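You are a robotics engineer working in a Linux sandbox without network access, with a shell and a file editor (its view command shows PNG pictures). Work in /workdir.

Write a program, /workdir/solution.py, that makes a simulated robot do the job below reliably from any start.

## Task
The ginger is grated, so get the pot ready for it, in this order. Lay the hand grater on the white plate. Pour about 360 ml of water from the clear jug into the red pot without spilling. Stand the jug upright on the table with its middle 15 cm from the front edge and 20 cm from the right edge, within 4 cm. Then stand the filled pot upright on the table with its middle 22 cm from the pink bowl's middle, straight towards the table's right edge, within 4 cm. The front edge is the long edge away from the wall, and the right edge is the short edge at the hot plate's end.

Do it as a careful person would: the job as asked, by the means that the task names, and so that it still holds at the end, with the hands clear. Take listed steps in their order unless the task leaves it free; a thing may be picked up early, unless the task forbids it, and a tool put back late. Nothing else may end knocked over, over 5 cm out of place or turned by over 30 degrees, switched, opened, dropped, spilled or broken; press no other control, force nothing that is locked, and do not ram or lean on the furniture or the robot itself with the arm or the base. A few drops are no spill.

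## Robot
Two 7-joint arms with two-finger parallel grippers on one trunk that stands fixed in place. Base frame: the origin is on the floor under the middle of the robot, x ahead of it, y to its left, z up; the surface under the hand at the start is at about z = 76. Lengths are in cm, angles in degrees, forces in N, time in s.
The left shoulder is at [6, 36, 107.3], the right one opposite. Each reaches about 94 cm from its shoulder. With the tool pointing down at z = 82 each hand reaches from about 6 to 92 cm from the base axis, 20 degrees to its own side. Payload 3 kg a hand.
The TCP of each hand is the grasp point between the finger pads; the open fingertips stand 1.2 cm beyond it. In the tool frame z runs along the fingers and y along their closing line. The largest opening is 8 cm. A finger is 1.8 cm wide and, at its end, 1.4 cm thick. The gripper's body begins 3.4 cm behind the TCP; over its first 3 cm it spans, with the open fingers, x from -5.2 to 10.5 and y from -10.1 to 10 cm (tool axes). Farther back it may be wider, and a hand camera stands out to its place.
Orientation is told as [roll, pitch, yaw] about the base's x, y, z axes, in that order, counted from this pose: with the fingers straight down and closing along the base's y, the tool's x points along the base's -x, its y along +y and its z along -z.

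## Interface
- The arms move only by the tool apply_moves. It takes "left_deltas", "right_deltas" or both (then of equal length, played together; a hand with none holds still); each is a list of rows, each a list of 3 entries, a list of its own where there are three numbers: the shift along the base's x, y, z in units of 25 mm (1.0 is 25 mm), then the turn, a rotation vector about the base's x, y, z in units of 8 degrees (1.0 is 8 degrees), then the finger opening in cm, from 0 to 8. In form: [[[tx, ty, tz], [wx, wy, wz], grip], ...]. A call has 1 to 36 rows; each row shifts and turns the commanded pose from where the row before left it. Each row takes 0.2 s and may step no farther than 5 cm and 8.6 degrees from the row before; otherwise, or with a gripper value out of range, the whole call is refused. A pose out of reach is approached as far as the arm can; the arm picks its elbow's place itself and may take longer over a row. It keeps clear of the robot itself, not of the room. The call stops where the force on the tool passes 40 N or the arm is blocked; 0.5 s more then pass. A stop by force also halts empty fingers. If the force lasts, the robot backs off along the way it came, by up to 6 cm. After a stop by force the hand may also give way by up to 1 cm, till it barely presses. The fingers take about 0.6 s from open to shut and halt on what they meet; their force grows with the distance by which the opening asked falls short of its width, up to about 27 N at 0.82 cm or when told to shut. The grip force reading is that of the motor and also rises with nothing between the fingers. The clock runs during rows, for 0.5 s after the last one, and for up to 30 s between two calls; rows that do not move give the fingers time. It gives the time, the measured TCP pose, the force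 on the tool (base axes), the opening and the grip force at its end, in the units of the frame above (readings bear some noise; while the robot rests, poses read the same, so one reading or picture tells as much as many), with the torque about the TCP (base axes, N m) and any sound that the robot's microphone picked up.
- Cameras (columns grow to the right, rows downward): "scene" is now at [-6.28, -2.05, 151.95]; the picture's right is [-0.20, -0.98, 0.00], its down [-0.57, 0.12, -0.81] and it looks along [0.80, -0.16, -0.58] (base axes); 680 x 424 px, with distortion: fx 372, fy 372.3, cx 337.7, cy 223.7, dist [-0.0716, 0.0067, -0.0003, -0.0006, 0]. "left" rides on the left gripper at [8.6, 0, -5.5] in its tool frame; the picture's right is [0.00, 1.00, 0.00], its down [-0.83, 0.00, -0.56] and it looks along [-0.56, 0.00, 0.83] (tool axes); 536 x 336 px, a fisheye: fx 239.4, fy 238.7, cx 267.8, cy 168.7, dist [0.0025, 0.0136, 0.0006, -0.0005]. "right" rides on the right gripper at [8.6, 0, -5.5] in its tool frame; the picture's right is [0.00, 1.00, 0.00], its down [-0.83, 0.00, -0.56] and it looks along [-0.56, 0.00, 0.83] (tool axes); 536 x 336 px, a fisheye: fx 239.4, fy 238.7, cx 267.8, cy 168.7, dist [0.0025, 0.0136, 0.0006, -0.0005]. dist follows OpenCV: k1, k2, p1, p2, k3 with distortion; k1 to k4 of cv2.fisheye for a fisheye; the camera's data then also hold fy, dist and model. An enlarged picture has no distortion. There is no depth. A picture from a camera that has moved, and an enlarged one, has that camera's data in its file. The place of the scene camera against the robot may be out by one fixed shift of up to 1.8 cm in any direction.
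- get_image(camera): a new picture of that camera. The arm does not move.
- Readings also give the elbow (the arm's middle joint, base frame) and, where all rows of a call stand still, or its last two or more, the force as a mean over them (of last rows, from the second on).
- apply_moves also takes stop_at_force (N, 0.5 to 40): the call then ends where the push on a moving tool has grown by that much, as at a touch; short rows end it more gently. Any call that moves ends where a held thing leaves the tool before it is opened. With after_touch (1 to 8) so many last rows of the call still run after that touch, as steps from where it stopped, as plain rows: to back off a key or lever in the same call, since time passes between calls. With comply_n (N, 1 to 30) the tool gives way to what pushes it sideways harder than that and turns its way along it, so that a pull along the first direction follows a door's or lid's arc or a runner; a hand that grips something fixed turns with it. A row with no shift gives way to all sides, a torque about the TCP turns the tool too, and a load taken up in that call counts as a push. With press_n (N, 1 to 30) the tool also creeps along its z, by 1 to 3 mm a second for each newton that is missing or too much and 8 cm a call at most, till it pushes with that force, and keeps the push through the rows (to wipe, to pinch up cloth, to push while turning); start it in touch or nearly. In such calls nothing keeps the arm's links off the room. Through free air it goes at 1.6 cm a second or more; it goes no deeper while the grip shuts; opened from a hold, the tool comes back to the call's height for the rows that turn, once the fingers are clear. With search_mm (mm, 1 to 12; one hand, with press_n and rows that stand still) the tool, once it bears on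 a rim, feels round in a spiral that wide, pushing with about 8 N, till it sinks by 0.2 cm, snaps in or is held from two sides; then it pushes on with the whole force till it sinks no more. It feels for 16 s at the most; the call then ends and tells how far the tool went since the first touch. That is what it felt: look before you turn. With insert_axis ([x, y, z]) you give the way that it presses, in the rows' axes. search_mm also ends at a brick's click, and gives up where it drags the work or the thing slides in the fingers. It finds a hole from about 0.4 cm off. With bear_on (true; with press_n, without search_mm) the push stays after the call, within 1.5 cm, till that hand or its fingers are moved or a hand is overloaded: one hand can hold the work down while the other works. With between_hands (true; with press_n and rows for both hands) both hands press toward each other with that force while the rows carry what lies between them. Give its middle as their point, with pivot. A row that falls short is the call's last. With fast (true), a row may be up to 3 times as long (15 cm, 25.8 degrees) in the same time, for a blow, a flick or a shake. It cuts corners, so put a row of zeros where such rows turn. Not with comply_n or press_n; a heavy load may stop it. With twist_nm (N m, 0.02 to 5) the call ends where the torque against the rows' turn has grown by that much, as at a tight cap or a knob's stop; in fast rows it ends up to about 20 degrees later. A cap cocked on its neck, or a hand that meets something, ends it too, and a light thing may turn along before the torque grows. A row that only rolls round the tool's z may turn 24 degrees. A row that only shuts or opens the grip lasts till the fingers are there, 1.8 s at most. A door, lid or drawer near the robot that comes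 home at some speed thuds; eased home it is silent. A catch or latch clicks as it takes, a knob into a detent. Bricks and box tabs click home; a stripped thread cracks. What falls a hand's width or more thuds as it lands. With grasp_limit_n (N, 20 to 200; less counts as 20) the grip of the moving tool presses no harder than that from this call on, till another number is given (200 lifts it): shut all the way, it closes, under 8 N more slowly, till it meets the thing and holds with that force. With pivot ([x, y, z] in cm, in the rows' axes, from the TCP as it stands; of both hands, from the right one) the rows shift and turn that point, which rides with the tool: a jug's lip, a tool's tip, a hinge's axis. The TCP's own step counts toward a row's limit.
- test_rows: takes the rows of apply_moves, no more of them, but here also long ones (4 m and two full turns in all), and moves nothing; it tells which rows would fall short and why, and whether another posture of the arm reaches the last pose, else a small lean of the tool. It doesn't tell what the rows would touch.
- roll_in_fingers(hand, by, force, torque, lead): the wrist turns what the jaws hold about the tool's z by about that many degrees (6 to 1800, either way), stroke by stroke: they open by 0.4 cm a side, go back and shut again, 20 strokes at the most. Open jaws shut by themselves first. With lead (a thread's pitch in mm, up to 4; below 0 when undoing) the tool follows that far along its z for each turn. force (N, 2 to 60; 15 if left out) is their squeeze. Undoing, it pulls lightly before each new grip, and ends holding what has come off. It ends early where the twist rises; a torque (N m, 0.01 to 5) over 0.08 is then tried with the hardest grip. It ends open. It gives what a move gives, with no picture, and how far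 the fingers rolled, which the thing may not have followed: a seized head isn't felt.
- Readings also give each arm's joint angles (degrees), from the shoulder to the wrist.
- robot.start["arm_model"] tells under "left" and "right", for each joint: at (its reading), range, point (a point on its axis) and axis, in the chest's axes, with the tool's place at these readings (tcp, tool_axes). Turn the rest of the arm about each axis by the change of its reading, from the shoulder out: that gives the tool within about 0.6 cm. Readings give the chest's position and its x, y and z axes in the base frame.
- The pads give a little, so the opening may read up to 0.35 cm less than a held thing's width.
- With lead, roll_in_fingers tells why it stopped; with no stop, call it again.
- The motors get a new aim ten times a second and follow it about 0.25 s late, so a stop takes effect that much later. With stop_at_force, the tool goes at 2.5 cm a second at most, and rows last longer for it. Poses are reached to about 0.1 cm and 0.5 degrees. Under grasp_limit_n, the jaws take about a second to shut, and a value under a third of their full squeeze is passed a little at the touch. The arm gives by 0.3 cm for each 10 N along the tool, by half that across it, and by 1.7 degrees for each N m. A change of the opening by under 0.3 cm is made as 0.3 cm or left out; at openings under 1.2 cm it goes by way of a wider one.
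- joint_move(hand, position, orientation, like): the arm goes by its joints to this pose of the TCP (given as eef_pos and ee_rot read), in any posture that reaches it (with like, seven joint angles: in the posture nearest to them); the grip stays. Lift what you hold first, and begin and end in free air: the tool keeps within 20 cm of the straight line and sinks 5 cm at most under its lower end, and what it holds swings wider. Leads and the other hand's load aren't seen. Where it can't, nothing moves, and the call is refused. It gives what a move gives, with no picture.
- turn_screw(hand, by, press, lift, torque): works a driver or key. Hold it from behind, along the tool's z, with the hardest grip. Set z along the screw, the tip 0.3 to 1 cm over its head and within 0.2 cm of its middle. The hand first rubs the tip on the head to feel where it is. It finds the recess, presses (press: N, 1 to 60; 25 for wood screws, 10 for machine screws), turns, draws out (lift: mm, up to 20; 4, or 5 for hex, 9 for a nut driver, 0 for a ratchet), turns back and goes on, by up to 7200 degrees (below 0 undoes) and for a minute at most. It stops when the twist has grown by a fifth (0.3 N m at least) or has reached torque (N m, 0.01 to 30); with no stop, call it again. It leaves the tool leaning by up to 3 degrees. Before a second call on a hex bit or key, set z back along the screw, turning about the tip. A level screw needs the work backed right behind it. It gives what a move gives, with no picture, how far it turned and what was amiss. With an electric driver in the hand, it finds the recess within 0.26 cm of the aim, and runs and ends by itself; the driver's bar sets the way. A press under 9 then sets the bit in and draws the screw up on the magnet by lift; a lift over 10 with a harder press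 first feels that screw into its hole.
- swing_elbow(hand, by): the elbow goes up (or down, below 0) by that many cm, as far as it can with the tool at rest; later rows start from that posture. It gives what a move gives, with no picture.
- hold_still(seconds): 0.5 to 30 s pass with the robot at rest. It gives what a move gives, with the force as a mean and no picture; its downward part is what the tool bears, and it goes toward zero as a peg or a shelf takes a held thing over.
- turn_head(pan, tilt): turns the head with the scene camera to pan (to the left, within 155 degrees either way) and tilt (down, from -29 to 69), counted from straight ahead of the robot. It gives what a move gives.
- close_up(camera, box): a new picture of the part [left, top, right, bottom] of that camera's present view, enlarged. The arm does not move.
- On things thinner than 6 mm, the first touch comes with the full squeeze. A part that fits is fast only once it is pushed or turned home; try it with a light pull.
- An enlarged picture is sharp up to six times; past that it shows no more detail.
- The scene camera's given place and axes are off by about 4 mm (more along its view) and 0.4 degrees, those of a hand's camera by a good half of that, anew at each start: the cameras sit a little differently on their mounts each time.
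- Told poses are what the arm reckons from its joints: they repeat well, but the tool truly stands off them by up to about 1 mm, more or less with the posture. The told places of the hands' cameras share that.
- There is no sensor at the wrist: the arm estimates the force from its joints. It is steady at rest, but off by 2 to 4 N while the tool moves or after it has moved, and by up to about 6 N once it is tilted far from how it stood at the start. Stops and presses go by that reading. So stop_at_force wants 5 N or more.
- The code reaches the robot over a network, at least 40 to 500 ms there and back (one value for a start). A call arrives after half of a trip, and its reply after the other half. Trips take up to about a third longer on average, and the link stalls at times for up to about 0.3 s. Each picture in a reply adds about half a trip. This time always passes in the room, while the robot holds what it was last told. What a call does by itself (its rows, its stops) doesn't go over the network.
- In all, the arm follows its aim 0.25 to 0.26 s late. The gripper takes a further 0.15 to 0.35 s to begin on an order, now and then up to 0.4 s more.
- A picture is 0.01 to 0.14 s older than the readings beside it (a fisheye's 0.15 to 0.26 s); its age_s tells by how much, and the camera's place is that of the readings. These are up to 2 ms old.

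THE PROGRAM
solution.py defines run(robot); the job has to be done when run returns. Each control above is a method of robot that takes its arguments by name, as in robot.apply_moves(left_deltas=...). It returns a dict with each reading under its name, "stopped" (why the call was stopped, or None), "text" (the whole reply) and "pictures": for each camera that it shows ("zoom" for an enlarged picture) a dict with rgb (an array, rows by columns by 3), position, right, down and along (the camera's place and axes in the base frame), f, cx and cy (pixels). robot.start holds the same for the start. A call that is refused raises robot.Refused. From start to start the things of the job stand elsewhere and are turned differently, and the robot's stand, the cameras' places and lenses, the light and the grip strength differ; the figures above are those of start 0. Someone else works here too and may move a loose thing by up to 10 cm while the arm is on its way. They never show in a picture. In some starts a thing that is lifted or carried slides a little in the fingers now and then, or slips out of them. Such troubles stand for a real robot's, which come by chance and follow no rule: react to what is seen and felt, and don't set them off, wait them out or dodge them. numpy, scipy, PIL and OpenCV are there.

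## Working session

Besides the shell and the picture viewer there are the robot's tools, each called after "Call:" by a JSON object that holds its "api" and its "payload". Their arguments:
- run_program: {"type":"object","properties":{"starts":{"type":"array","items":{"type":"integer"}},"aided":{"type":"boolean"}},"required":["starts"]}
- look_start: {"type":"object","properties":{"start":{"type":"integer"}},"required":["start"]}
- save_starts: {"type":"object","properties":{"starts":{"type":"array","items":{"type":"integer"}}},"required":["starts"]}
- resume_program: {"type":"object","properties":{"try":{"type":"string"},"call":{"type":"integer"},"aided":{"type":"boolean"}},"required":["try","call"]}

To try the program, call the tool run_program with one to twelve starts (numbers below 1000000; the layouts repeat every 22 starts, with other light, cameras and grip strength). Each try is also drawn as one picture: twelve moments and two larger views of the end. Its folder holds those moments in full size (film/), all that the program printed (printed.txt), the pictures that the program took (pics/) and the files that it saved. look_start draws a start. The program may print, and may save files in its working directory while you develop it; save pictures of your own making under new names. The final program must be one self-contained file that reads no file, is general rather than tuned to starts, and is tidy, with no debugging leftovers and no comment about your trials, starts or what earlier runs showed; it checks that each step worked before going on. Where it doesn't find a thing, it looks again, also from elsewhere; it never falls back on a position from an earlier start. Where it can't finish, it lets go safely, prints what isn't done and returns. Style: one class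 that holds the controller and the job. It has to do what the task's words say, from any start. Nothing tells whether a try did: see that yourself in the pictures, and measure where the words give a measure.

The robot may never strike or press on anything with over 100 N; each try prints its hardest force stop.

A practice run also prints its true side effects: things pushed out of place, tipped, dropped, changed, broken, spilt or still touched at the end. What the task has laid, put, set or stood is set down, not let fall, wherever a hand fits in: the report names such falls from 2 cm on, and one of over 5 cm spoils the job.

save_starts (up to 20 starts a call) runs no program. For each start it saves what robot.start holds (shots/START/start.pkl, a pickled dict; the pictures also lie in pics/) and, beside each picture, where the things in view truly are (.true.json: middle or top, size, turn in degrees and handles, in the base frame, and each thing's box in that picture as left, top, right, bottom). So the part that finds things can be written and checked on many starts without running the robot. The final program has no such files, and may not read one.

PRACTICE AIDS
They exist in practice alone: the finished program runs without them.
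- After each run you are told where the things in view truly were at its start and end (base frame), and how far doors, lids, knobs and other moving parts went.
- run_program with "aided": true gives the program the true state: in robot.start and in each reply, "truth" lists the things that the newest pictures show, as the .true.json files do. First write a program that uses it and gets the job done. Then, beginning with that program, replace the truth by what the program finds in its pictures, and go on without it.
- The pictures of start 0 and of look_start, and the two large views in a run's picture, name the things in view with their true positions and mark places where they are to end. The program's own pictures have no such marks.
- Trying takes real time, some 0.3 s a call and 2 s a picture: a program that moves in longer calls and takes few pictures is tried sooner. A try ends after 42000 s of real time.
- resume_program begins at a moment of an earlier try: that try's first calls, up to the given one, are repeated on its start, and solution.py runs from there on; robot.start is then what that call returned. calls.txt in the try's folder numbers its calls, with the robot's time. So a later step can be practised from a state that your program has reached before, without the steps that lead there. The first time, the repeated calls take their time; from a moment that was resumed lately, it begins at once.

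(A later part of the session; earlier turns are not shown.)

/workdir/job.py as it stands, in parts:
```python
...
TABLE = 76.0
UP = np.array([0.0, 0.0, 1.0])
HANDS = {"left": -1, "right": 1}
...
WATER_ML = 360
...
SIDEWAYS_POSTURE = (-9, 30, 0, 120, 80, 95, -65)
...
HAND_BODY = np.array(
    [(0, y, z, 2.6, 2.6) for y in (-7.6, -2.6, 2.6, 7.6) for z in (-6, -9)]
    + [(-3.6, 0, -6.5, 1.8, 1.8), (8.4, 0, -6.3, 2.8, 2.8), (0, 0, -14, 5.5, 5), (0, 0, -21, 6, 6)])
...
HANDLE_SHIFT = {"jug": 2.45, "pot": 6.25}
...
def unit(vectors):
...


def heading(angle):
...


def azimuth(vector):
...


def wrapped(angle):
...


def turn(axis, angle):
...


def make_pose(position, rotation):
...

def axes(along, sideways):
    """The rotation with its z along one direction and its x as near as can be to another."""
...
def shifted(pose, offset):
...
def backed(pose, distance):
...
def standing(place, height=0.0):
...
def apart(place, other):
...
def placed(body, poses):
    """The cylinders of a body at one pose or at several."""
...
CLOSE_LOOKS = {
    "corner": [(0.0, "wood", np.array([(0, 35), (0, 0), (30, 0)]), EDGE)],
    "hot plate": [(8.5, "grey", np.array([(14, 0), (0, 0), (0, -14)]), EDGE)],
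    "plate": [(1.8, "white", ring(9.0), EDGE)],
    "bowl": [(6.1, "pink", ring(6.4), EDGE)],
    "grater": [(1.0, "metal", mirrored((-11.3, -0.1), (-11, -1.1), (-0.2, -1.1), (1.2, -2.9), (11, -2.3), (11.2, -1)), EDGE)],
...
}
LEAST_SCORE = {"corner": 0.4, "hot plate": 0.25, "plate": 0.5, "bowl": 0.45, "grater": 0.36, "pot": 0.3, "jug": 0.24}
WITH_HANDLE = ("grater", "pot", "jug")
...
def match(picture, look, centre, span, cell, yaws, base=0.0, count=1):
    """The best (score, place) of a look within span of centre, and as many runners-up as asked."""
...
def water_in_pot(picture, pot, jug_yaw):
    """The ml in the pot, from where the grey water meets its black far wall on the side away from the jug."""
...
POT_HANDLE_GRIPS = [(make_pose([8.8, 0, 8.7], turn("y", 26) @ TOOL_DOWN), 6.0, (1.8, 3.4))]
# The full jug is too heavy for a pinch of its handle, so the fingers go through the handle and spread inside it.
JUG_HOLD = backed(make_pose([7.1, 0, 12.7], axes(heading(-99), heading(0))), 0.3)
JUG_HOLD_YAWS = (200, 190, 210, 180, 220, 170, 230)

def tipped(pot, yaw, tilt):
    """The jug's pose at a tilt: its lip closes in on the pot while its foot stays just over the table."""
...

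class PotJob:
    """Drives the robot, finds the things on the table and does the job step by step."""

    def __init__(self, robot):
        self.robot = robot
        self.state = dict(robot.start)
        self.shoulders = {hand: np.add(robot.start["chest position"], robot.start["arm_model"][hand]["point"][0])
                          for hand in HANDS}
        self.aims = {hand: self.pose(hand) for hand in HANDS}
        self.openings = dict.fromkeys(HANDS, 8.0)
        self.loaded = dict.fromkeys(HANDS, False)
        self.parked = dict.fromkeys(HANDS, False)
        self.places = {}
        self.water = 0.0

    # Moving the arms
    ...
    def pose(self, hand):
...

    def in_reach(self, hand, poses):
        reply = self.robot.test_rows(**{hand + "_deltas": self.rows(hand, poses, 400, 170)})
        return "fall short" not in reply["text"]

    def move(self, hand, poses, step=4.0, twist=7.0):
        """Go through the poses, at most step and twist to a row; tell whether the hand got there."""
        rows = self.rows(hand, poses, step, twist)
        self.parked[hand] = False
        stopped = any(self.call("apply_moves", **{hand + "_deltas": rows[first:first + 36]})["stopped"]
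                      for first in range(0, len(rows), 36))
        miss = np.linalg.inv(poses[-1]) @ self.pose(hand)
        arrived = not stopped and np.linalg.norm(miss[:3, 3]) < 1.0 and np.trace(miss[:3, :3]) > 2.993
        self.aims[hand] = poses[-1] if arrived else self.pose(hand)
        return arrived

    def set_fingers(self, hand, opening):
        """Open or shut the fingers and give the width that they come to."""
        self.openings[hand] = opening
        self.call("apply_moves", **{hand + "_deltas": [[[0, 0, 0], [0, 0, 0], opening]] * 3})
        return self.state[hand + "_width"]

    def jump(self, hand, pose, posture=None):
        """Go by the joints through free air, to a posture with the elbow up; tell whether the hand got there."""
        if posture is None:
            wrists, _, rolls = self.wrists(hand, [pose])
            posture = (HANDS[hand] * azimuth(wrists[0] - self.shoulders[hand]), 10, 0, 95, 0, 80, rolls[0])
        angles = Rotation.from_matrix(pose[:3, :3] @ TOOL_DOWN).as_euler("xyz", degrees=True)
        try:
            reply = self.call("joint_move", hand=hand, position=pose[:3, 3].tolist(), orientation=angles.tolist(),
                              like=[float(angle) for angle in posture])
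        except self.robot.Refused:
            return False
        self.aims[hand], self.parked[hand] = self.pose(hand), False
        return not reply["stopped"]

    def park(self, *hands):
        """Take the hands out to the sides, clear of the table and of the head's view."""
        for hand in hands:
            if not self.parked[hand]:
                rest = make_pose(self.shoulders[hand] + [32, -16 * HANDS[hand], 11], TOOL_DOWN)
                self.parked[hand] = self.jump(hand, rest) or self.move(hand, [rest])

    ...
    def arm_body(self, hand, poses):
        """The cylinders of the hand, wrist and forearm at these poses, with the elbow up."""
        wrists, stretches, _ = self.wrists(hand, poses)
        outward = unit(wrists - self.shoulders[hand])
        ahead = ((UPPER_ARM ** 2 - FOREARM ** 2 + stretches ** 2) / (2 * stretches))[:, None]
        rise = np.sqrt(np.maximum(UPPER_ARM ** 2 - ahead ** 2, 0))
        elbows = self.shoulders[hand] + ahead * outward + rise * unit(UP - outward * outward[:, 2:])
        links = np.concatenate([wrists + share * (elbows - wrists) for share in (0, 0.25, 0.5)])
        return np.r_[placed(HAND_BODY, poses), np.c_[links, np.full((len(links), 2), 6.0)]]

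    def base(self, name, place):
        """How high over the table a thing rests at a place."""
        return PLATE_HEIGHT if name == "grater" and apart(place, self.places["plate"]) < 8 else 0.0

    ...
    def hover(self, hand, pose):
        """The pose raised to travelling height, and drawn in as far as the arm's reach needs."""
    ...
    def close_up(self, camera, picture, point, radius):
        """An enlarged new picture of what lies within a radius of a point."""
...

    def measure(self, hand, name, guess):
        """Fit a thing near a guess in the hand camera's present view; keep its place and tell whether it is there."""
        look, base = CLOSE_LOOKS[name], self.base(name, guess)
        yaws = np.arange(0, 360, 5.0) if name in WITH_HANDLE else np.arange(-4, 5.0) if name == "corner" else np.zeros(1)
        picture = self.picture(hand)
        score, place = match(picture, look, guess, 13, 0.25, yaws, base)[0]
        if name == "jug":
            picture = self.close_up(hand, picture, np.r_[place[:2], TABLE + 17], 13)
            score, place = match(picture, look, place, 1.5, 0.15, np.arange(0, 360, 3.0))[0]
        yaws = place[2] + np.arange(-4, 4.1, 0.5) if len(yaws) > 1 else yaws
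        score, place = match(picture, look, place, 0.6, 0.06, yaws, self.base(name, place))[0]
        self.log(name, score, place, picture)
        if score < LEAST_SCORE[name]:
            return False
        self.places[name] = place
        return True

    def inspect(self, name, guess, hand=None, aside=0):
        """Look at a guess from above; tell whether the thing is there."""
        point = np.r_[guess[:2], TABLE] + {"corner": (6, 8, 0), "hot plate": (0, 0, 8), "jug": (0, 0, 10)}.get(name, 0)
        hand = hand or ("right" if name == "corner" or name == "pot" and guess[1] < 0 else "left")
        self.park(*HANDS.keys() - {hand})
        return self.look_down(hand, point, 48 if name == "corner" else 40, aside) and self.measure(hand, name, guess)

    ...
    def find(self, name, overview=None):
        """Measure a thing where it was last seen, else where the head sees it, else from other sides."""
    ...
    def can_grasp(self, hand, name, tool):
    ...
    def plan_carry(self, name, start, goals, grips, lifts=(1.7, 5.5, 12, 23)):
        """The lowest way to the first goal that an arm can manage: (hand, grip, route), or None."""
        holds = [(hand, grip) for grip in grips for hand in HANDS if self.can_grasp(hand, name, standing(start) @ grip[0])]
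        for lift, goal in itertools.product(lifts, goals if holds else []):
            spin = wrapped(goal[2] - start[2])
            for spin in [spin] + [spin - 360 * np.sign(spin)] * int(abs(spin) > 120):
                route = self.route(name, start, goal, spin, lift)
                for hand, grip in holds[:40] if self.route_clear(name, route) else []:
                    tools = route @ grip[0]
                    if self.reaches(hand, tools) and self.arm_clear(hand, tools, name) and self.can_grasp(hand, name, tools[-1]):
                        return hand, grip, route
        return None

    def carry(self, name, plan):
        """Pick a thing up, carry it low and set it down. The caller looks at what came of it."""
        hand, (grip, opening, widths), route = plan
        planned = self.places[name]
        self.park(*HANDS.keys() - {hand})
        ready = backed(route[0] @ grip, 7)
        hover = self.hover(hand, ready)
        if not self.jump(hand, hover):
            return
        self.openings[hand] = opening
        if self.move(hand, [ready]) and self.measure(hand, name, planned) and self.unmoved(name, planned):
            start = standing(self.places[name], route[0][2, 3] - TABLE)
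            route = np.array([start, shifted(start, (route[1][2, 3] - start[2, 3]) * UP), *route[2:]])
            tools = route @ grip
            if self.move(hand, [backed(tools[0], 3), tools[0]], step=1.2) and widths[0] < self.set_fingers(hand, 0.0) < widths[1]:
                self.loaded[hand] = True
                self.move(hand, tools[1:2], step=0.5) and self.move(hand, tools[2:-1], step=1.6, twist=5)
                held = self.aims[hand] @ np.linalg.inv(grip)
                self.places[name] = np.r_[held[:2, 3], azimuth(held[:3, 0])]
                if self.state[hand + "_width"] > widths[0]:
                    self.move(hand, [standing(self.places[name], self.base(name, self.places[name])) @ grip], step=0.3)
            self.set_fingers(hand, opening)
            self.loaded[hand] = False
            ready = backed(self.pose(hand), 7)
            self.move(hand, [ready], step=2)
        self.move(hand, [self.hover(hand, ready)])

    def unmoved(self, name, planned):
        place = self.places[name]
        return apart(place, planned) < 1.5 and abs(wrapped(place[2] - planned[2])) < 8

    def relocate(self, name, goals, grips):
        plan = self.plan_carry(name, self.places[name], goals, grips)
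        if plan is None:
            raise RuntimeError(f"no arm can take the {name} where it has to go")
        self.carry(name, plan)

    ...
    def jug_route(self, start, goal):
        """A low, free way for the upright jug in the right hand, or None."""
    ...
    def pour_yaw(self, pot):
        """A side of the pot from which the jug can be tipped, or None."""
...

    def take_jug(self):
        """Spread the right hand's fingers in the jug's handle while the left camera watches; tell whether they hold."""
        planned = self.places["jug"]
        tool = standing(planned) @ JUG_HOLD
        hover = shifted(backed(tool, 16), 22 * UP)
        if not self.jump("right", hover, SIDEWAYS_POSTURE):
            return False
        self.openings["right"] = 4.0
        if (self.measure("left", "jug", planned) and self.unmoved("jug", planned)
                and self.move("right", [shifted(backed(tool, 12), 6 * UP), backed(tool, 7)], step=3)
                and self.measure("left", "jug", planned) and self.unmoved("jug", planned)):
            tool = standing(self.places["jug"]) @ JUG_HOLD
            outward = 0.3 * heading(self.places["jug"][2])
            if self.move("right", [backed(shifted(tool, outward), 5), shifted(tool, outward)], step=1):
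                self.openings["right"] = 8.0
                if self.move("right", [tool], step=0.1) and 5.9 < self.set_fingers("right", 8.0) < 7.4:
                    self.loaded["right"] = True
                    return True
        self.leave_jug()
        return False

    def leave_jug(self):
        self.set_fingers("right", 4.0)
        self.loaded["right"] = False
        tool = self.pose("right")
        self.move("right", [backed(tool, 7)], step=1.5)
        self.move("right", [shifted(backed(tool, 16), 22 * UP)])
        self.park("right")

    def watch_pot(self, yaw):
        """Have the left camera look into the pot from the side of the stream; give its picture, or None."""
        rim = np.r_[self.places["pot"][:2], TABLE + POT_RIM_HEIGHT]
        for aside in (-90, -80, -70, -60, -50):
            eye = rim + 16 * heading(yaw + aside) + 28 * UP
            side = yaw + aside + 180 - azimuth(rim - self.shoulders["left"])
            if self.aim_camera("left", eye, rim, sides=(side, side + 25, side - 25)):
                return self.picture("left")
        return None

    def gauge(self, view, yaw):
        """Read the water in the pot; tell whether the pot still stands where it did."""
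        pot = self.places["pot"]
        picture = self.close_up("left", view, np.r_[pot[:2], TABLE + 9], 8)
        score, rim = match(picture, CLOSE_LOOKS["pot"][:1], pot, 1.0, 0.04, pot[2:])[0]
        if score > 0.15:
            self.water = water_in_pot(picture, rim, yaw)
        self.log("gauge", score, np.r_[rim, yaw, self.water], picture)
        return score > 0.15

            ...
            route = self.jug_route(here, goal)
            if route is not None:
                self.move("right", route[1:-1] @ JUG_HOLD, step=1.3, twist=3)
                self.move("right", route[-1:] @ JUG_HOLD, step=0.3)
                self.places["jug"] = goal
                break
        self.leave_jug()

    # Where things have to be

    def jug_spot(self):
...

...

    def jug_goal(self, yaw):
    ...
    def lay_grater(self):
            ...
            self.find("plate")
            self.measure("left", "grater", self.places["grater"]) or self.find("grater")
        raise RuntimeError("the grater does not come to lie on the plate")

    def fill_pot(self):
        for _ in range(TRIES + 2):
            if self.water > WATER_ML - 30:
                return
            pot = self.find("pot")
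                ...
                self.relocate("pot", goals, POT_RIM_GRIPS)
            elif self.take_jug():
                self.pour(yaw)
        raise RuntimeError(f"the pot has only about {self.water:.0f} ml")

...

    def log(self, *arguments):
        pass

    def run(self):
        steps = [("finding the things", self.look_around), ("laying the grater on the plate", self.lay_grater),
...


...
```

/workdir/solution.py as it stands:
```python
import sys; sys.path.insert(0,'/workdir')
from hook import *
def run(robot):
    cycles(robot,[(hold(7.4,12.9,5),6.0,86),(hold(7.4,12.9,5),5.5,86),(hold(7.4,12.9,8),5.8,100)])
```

Call:
{"api": "resume_program", "payload": {"try": "015_start4", "call": 62, "aided": true}}

```text
start 4: the program ran to its end; ended at 256 s after 86 calls; force stops 0; side effects: none; picture: runs/025_start4/film.png
truly, at the start (base frame, cm): hand grater middle [83.4, 17.8, 76.9], turned 147.0 degrees; side plate middle [59.3, 21.1, 76.9], turned 91.0 degrees; water jug middle [59.9, -22.0, 86.5], turned -171.0 degrees; red milk pot middle [81.6, -8.6, 81.3], turned -98.0 degrees; dark wooden table top [90.5, 25.0, 76.0], turned -90.0 degrees
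truly, at the end (base frame, cm): hand grater middle [59.5, 21.0, 78.4], turned 147.0 degrees; side plate middle [59.3, 21.1, 76.9], turned 91.0 degrees; water jug middle [61.7, -5.6, 86.5], turned -170.0 degrees; red milk pot middle [81.6, -8.6, 81.3], turned -98.0 degrees; dark wooden table top [90.5, 25.0, 76.0], turned -90.0 degrees; left hot plate heat dial middle [97.8, -14.0, 80.3], turned to 210.0 degrees (shut 210.0, open 0.0); sponge middle [82.5, -41.0, 77.6]
truly, parts that move: left hot plate heat dial turns from 210 (shut) to 0 (open) degrees: 210 at the start, 210 to 210 on the way, 210 at the end; dial turns from 0 (shut) to 355 (open) degrees: 0 at the start, 0 to 0 on the way, 0 at the end; right hot plate heat dial turns from 210 (shut) to 0 (open) degrees: 210 at the start, 210 to 210 on the way, 210 at the end
dict_keys(['corner', 'hot plate', 'plate', 'grater', 'pot', 'jug'])
0 take w5.92 s-0 (0.3 -0.0 0.1) | up w5.90 s1 (0.4 0.0 0.0) | 45 w5.89 s-3 (0.0 -0.2 0.3) | 70 w5.90 s-7 (-0.1 -0.2 0.4) | 80 w5.92 s-6 (-0.0 -0.1 0.4) | 86 w5.92 s-6 (-0.1 -0.1 0.4) | right w5.89 s-0 (0.4 -0.5 -0.0) | low w5.89 s-0 (0.4 -0.5 -0.0) | rel w3.47 s-0 (0.5 -0.6 -0.6) foot 76.0 Fz -0.2 []
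1 take w5.45 s-0 (0.1 0.0 0.1) | up w5.38 s3 (0.4 0.0 -0.3) | 45 w5.36 s-3 (-0.2 -0.1 0.2) | 70 w5.40 s-9 (-0.3 -0.0 0.2) | 80 w5.40 s-8 (-0.2 -0.1 0.3) | 86 w5.38 s-8 (-0.3 -0.1 0.3) | right w5.35 s1 (0.5 -0.7 -0.4) | low w5.35 s-0 (0.4 -0.7 -0.3) | rel w3.55 s-0 (0.5 -1.0 -0.6) foot 76.0 Fz -0.3 []
2 take w5.80 s-0 (0.2 0.1 0.2) | up w5.76 s1 (0.2 0.0 0.2) | 45 w5.72 s-3 (-0.2 -0.1 0.5) | 70 w5.78 s-9 (-0.2 -0.3 0.6) | 80 w5.76 s-9 (-0.2 -0.1 0.6) | 86 w5.76 s-10 (-0.2 -0.2 0.6) | 92 w5.76 s-10 (-0.3 -0.1 0.7) | 100 w5.78 s-10 (-0.2 -0.2 0.6) | right w5.78 s3 (0.4 -0.4 0.0) | low w5.78 s3 (0.4 -0.5 0.1) | rel w3.46 s-0 (0.1 -0.5 -0.5) foot 76.0 Fz 0.1 []
```

```bash
cd /workdir && python - <<'E'
s=open('job.py').read()
def rep(a,b,cnt=1):
    global s
    assert s.count(a)>=1,a
    s=s.replace(a,b) if cnt==0 else s.replace(a,b,cnt)
def between(a,b,new):
    global s
    i=s.index(a); j=s.index(b,i); s=s[:i]+new+s[j:]
rep('"grater": 0.36, "pot": 0.3, "jug": 0.24}','"grater": 0.45, "pot": 0.3, "jug": 0.3}')
between("# The full jug is too heavy","JUG_HOLD_YAWS",'''# The full jug is too heavy for a pinch of its handle, so it hangs on both fingers, opened inside the handle.
# Opened any wider, the lower finger would jam between the handle and the wall.
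JUG_HOLD = backed(make_pose([7.0, 0, 12.9], turn("y", 5) @ axes(heading(-99), heading(0))), 0.3)
JUG_HOLD_OPENING, JUG_ENTRY_OPENING = 6.0, 3.6
JUG_HINGE = np.array([7.3, 0, 16.6])
''')
rep('''class PotJob:
''','''def tipping_tool(pot, yaw, tilt):
    """The tool's pose for a tilt. It turns a little farther than the jug, which swings on the upper finger."""
    swing = turn("y", -np.interp(tilt, (25, 65), (0, 6)))
    return tipped(pot, yaw, tilt) @ make_pose(JUG_HINGE - swing @ JUG_HINGE, swing) @ JUG_HOLD


class PotJob:
''')
between("    def in_reach(","    def move(","")
rep('''        self.places = {}
''','''        self.places = {}
        self.failed_holds = set()
''')
rep('''            if not self.parked[hand]:
''','''            if not self.parked[hand] and not self.loaded[hand]:
''')
between("        links = np.concatenate([wrists + share","    def base(",'''        links = [wrists + share * (elbows - wrists) for share in (0, 0.2, 0.4)]
        bulge = [link + 7 * unit(np.cross(outward, UP)) for link in links[:2]]
        links = np.concatenate(links + bulge)
        return np.r_[placed(HAND_BODY, poses), np.c_[links, np.full((len(links), 2), 6.0)]]

''')
rep('''at these poses, with the elbow up."""''','''at these poses. The forearm bulges to its right."""''')
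between("    def measure(","    def inspect(",'''    def measure(self, hand, name, guess, span=13):
        """Fit a thing near a guess in the hand camera's present view; keep its place and tell whether it is there."""
        look, base = CLOSE_LOOKS[name], self.base(name, guess)
        yaws = np.arange(0, 360, 5.0) if name in WITH_HANDLE else np.arange(-4, 5.0) if name == "corner" else np.zeros(1)
        picture = self.picture(hand)
        place = match(picture, look, guess, span, 0.25, yaws, base)[0][1] if span else guess
        if name == "jug":
            picture = self.close_up(hand, picture, np.r_[place[:2], TABLE + 17], 13)
            place = match(picture, look, place, 1.5, 0.15, np.arange(0, 360, 3.0))[0][1]
        yaws = place[2] + np.arange(-4, 4.1, 0.5) if len(yaws) > 1 else yaws
        score, place = match(picture, look, place, 0.6, 0.06, yaws, self.base(name, place))[0]
        if score < LEAST_SCORE[name]:
            return False
        self.places[name] = place
        return True

    def unmoved(self, hand, name, planned):
        """Look again just before a grasp. From so near, only part of the grater shows: too little for a search."""
        if not self.measure(hand, name, planned, span=0 if name == "grater" else 13):
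            return False
        place = self.places[name]
        return apart(place, planned) < 1.5 and abs(wrapped(place[2] - planned[2])) < 8

''')
between("    def unmoved(self, name, planned)","    def relocate(","")
rep('''        holds = [(hand, grip) for grip in grips for hand in HANDS if self.can_grasp(hand, name, standing(start) @ grip[0])]
''','''        holds = [(hand, grip) for grip in grips for hand in HANDS if self.can_grasp(hand, name, standing(start) @ grip[0])]
        holds = [(hand, grip) for hand, grip in holds if (hand, id(grip[0])) not in self.failed_holds] or holds
''')
between("        if not self.jump(hand, hover):\n            return\n","    def relocate(",'''        self.openings[hand] = opening
        if not (self.jump(hand, hover) and self.move(hand, [ready])):
            self.failed_holds.add((hand, id(grip)))
        elif self.unmoved(hand, name, planned):
            start = standing(self.places[name], route[0][2, 3] - TABLE)
            route = np.array([start, shifted(start, (route[1][2, 3] - start[2, 3]) * UP), *route[2:]])
            tools = route @ grip
            if self.move(hand, [backed(tools[0], 3), tools[0]], step=1.2) and widths[0] < self.set_fingers(hand, 0.0) < widths[1]:
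                self.loaded[hand] = True
                self.move(hand, tools[1:2], step=0.5) and self.move(hand, tools[2:-1], step=1.6, twist=5)
                held = self.aims[hand] @ np.linalg.inv(grip)
                self.places[name] = np.r_[held[:2, 3], azimuth(held[:3, 0])]
                if self.state[hand + "_width"] > widths[0]:
                    self.move(hand, [standing(self.places[name], self.base(name, self.places[name])) @ grip], step=0.3)
            else:
                self.failed_holds.add((hand, id(grip)))
            self.set_fingers(hand, opening)
            self.loaded[hand] = False
            self.move(hand, [backed(self.pose(hand), 7)], step=2)
        self.move(hand, [self.hover(hand, self.pose(hand))])

''')
between("    def take_jug(","    def watch_pot(",'''    def weight(self):
        return -self.state["right_ft_force"][2]

    def hook_jug(self):
        """Open the right hand's fingers in the jug's handle while the left camera watches; tell whether they are in."""
        planned = self.places["jug"]
        tool = standing(planned) @ JUG_HOLD
        self.park("right")
        if not self.jump("right", shifted(backed(tool, 16), 22 * UP), SIDEWAYS_POSTURE):
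            return False
        self.openings["right"] = JUG_ENTRY_OPENING
        if (self.move("right", [shifted(backed(tool, 12), 6 * UP), backed(tool, 7)], step=3)
                and self.unmoved("left", "jug", planned)):
            jug = self.places["jug"]
            tool = shifted(standing(jug) @ JUG_HOLD, 0.4 * heading(jug[2]))
            if (self.move("right", [backed(tool, 5), tool], step=1) and self.unmoved("left", "jug", jug)
                    and apart(self.places["jug"], jug) < 0.6
                    and self.set_fingers("right", JUG_HOLD_OPENING) > JUG_HOLD_OPENING - 0.5):
                self.loaded["right"] = True
                return True
        self.unhook_jug()
        return False

    def set_jug_down(self, place, unladen):
        """Lower the jug nearly to the table, then let it down the rest of the way by closing the fingers."""
        self.places["jug"] = place
        for height in (0.7, -0.3, -1.2):
            self.move("right", [standing(place, height) @ JUG_HOLD], step=0.3)
            laden = self.weight()
            openings = np.linspace(self.openings["right"], JUG_ENTRY_OPENING, 7)[[1, 2, 3, 4, 5, 6, 6, 6]]
            self.call("apply_moves", right_deltas=[[[0, 0, 0], [0, 0, 0], float(opening)] for opening in openings])
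            self.openings["right"] = JUG_ENTRY_OPENING
            if self.weight() < max(laden - 3, unladen + 4):
                return
        raise RuntimeError("the jug stays on the fingers")

    def unhook_jug(self):
        self.set_fingers("right", JUG_ENTRY_OPENING)
        self.loaded["right"] = False
        tool = self.pose("right")
        self.move("right", [backed(tool, 7)], step=1.5)
        self.move("right", [shifted(backed(tool, 16), 22 * UP)])
        self.park("right")

''')
between("    def gauge(","    # Where things have to be",'''    def gauge(self, view, yaw, most=np.inf):
        """Read the water in the pot, which splashes can make look like more; tell whether the pot is still there."""
        pot = self.places["pot"]
        picture = self.close_up("left", view, np.r_[pot[:2], TABLE + 9], 8)
        score, rim = match(picture, CLOSE_LOOKS["pot"][:1], pot, 1.0, 0.04, pot[2:])[0]
        if score < 0.13:
            return False
        self.water = min(water_in_pot(picture, rim, yaw), most)
        return True

    def tip_jug(self, view, yaw):
        """Tip the jug a little at a time until the pot has its water, then right it."""
        def tools(*tilts):
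            return [tipping_tool(self.places["pot"], yaw, tilt) for tilt in tilts]

        tilt, step = 45, 3
        going = self.gauge(view, yaw) and self.move("right", tools(0, 15, 30, tilt), step=1.5, twist=3)
        while going and tilt < 100 and self.gauge(view, yaw, self.water + 30 + 35 * step) and self.water < WATER_ML - 25:
            step = np.clip((WATER_ML - self.water) / 110, 0.6, 3)
            tilt += step
            going = self.move("right", tools(tilt), step=0.3, twist=0.5)
        self.move("right", tools(*np.linspace(tilt, 0, 10)[1:]), step=1.5, twist=3)
        self.gauge(view, yaw)

    def pour(self, yaw):
        """With the fingers in its handle: lift the jug, pour, and stand it at its goal, or else where it came from."""
        start = self.places["jug"]
        view = self.watch_pot(yaw)
        if view is None or not self.measure("left", "pot", self.places["pot"]) or self.pour_yaw(self.places["pot"]) is None:
            return
        yaw = self.pour_yaw(self.places["pot"])
        beside = np.r_[tipped(self.places["pot"], yaw, 0)[:2, 3], yaw]
        route = self.jug_route(start, beside)
        if route is None:
            return
        unladen = self.weight()
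        if not self.move("right", route[1:2] @ JUG_HOLD, step=0.3) or self.weight() < unladen + 4:
            self.set_jug_down(start, unladen)
            return
        if self.move("right", route[2:-1] @ JUG_HOLD, step=1.3, twist=3):
            self.tip_jug(view, yaw)
        self.park("left")
        held = self.aims["right"] @ np.linalg.inv(JUG_HOLD)
        here = np.r_[held[:2, 3], azimuth(held[:3, 0])]
        goals = [self.jug_goal(yaw) for yaw in JUG_HOLD_YAWS] if self.water > WATER_ML - 35 else []
        for goal in goals + [start]:
            route = self.jug_route(here, goal)
            if route is not None:
                self.move("right", route[1:-1] @ JUG_HOLD, step=1.3, twist=3)
                break
        held = self.aims["right"] @ np.linalg.inv(JUG_HOLD)
        self.set_jug_down(np.r_[held[:2, 3], azimuth(held[:3, 0])], unladen)

''')
rep('''            elif self.take_jug():
                self.pour(yaw)
''','''            elif self.hook_jug():
                self.pour(yaw)
                self.unhook_jug()
''')
rep("if self.water > WATER_ML - 30:\n                return","if self.water > WATER_ML - 35:\n                return")
rep('''            self.measure("left", "grater", self.places["grater"]) or self.find("grater")
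''','''            self.find("grater")
''')
between("    def log(self","    def run(self)","")
rep('''        self.park("right")
        if not self.jump("right", shifted''','''        if not self.jump("right", shifted''')
open('job.py','w').write(s)
E
cat > devjob.py <<'E'
import job, pickle, numpy as np, time
from job import *
N={'plate':'side plate','bowl':'pink plastic bowl','grater':'hand grater','pot':'red milk pot','jug':'water jug'}
LAST={}
_match=job.match
def spy(picture,*a,**k):
    r=_match(picture,*a,**k); LAST.update(pic=picture,score=r[0][0],place=r[0][1]); return r
job.match=spy
class Dev(PotJob):
    def __init__(s,r):
        super().__init__(r); s.rec=[]; s.T={}; s.lines=[]; s.now={}
    def say(s,*a): s.lines.append('%5.0f '%s.state['time']+' '.join(str(x) for x in a))
    def call(s,c,**k):
        r=super().call(c,**k)
        if r.get('stopped'): s.say('  !! STOPPED',c,r['stopped'])
        if 'truth' in r:
            s.now={t['name']:t for t in r['truth']}; s.T.update(s.now)
        return r
    def true(s,n):
        t=s.T.get('dark wooden table')
        if n=='corner' and t: return np.array([t['top'][0]-42.5,t['top'][1]-75,0])
        if n=='hot plate' and t: return np.array([t['top'][0]+8,t['top'][1]-27.5,0])
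        t=s.now.get(N.get(n))
        if t: return np.r_[(np.array(t['centre'])-HANDLE_SHIFT.get(n,0)*heading(t['yaw']))[:2],t['yaw'] if n in WITH_HANDLE else 0]
    def rel(s):
        j=s.now.get('water jug')
        if not j: return ''
        t=s.pose('right')@np.linalg.inv(JUG_HOLD)
        rel=(np.linalg.inv(t)@np.r_[j['centre'],1])[:3]-[2.45,0,10.5]
        return 'w%.2f tilt %s sag %.0f rel(%.1f %.1f %.1f) yaw %.0f'%(s.state['right_width'],j.get('tilt'),j.get('tilt',0)-np.degrees(np.arccos(min(1,t[2,2]))),*rel,wrapped(j['yaw']-azimuth(t[:3,0])))
    def log(s,n,ok,x=''):
        score,place=LAST['score'],LAST['place']
        t=s.true('pot' if n=='gauge' else n); e=None
        if t is not None: e=place[:3]-t; e[2]=wrapped(e[2]); e=e.round(1)
        bad=ok and e is not None and (np.hypot(*e[:2])>1.0 or abs(e[2])>5)
        s.say('  see',n,'%.2f'%score,place.round(1),'err',e,x,'' if ok else 'LOW','!! WRONG' if bad else '')
        s.rec.append(dict(name=n,score=score,place=place,true=t,pic=LAST['pic'],time=s.state['time'],x=x))
    def measure(s,h,n,*a,**k):
        ok=super().measure(h,n,*a,**k); s.log(n,ok,h); return ok
    def gauge(s,view,yaw,*a):
        ok=super().gauge(view,yaw,*a); LAST['place']=np.r_[LAST['place'],yaw,s.water]; s.log('gauge',ok,s.rel()+' Fz %s'%s.state['right_ft_force'][2]); return ok
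    def move(s,h,poses,**k):
        ok=super().move(h,poses,**k)
        if not ok: s.say('  !! move short',h,(s.pose(h)[:3,3]-poses[-1][:3,3]).round(1),s.state[h+'_joint angles'])
        return ok
    def jump(s,h,p,posture=None):
        ok=super().jump(h,p,posture)
        if not ok: s.say('  !! jump refused',h,p[:3,3].round(1),p[:3,2].round(2))
        return ok
    def set_fingers(s,h,o):
        w0=s.state[h+'_width']; w=super().set_fingers(h,o); s.say('  fingers',h,w0,'cmd',o,'->',w,'F',s.state[h+'_ft_force']); return w
    def carry(s,n,plan):
        h,g,r=plan; s.say('carry',n,h,'grip',g[0][:3,3].round(1),g[0][:3,2].round(2),'to',r[-1][:2,3].round(1),round(azimuth(r[-1][:3,0])),'lift',round(r[1][2,3]-76,1))
        return super().carry(n,plan)
    def pour(s,y): s.say('pour',y); return super().pour(y)
    def set_jug_down(s,p,u):
        s.say('setdown',p.round(1),'unladen',u,'now',s.weight()); super().set_jug_down(p,u); s.say('  after',s.weight())
    def finish(s):
        pickle.dump(s.rec,open('rec.pkl','wb')); open('log.txt','w').write('\n'.join(s.lines)+'\n')
        bad=[l for l in s.lines if '!!' in l or 'LOW' in l]
        print('\n'.join(l[:150] for l in bad[:4])) if bad else None
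def run(robot):
    d=Dev(robot)
    try: d.run()
    finally: d.finish()
E
printf "import sys; sys.path.insert(0,'/workdir')\nfrom devjob import run\n" > dev_solution.py; cp dev_solution.py solution.py; python -c "import devjob"
```

```text
(no output)
```

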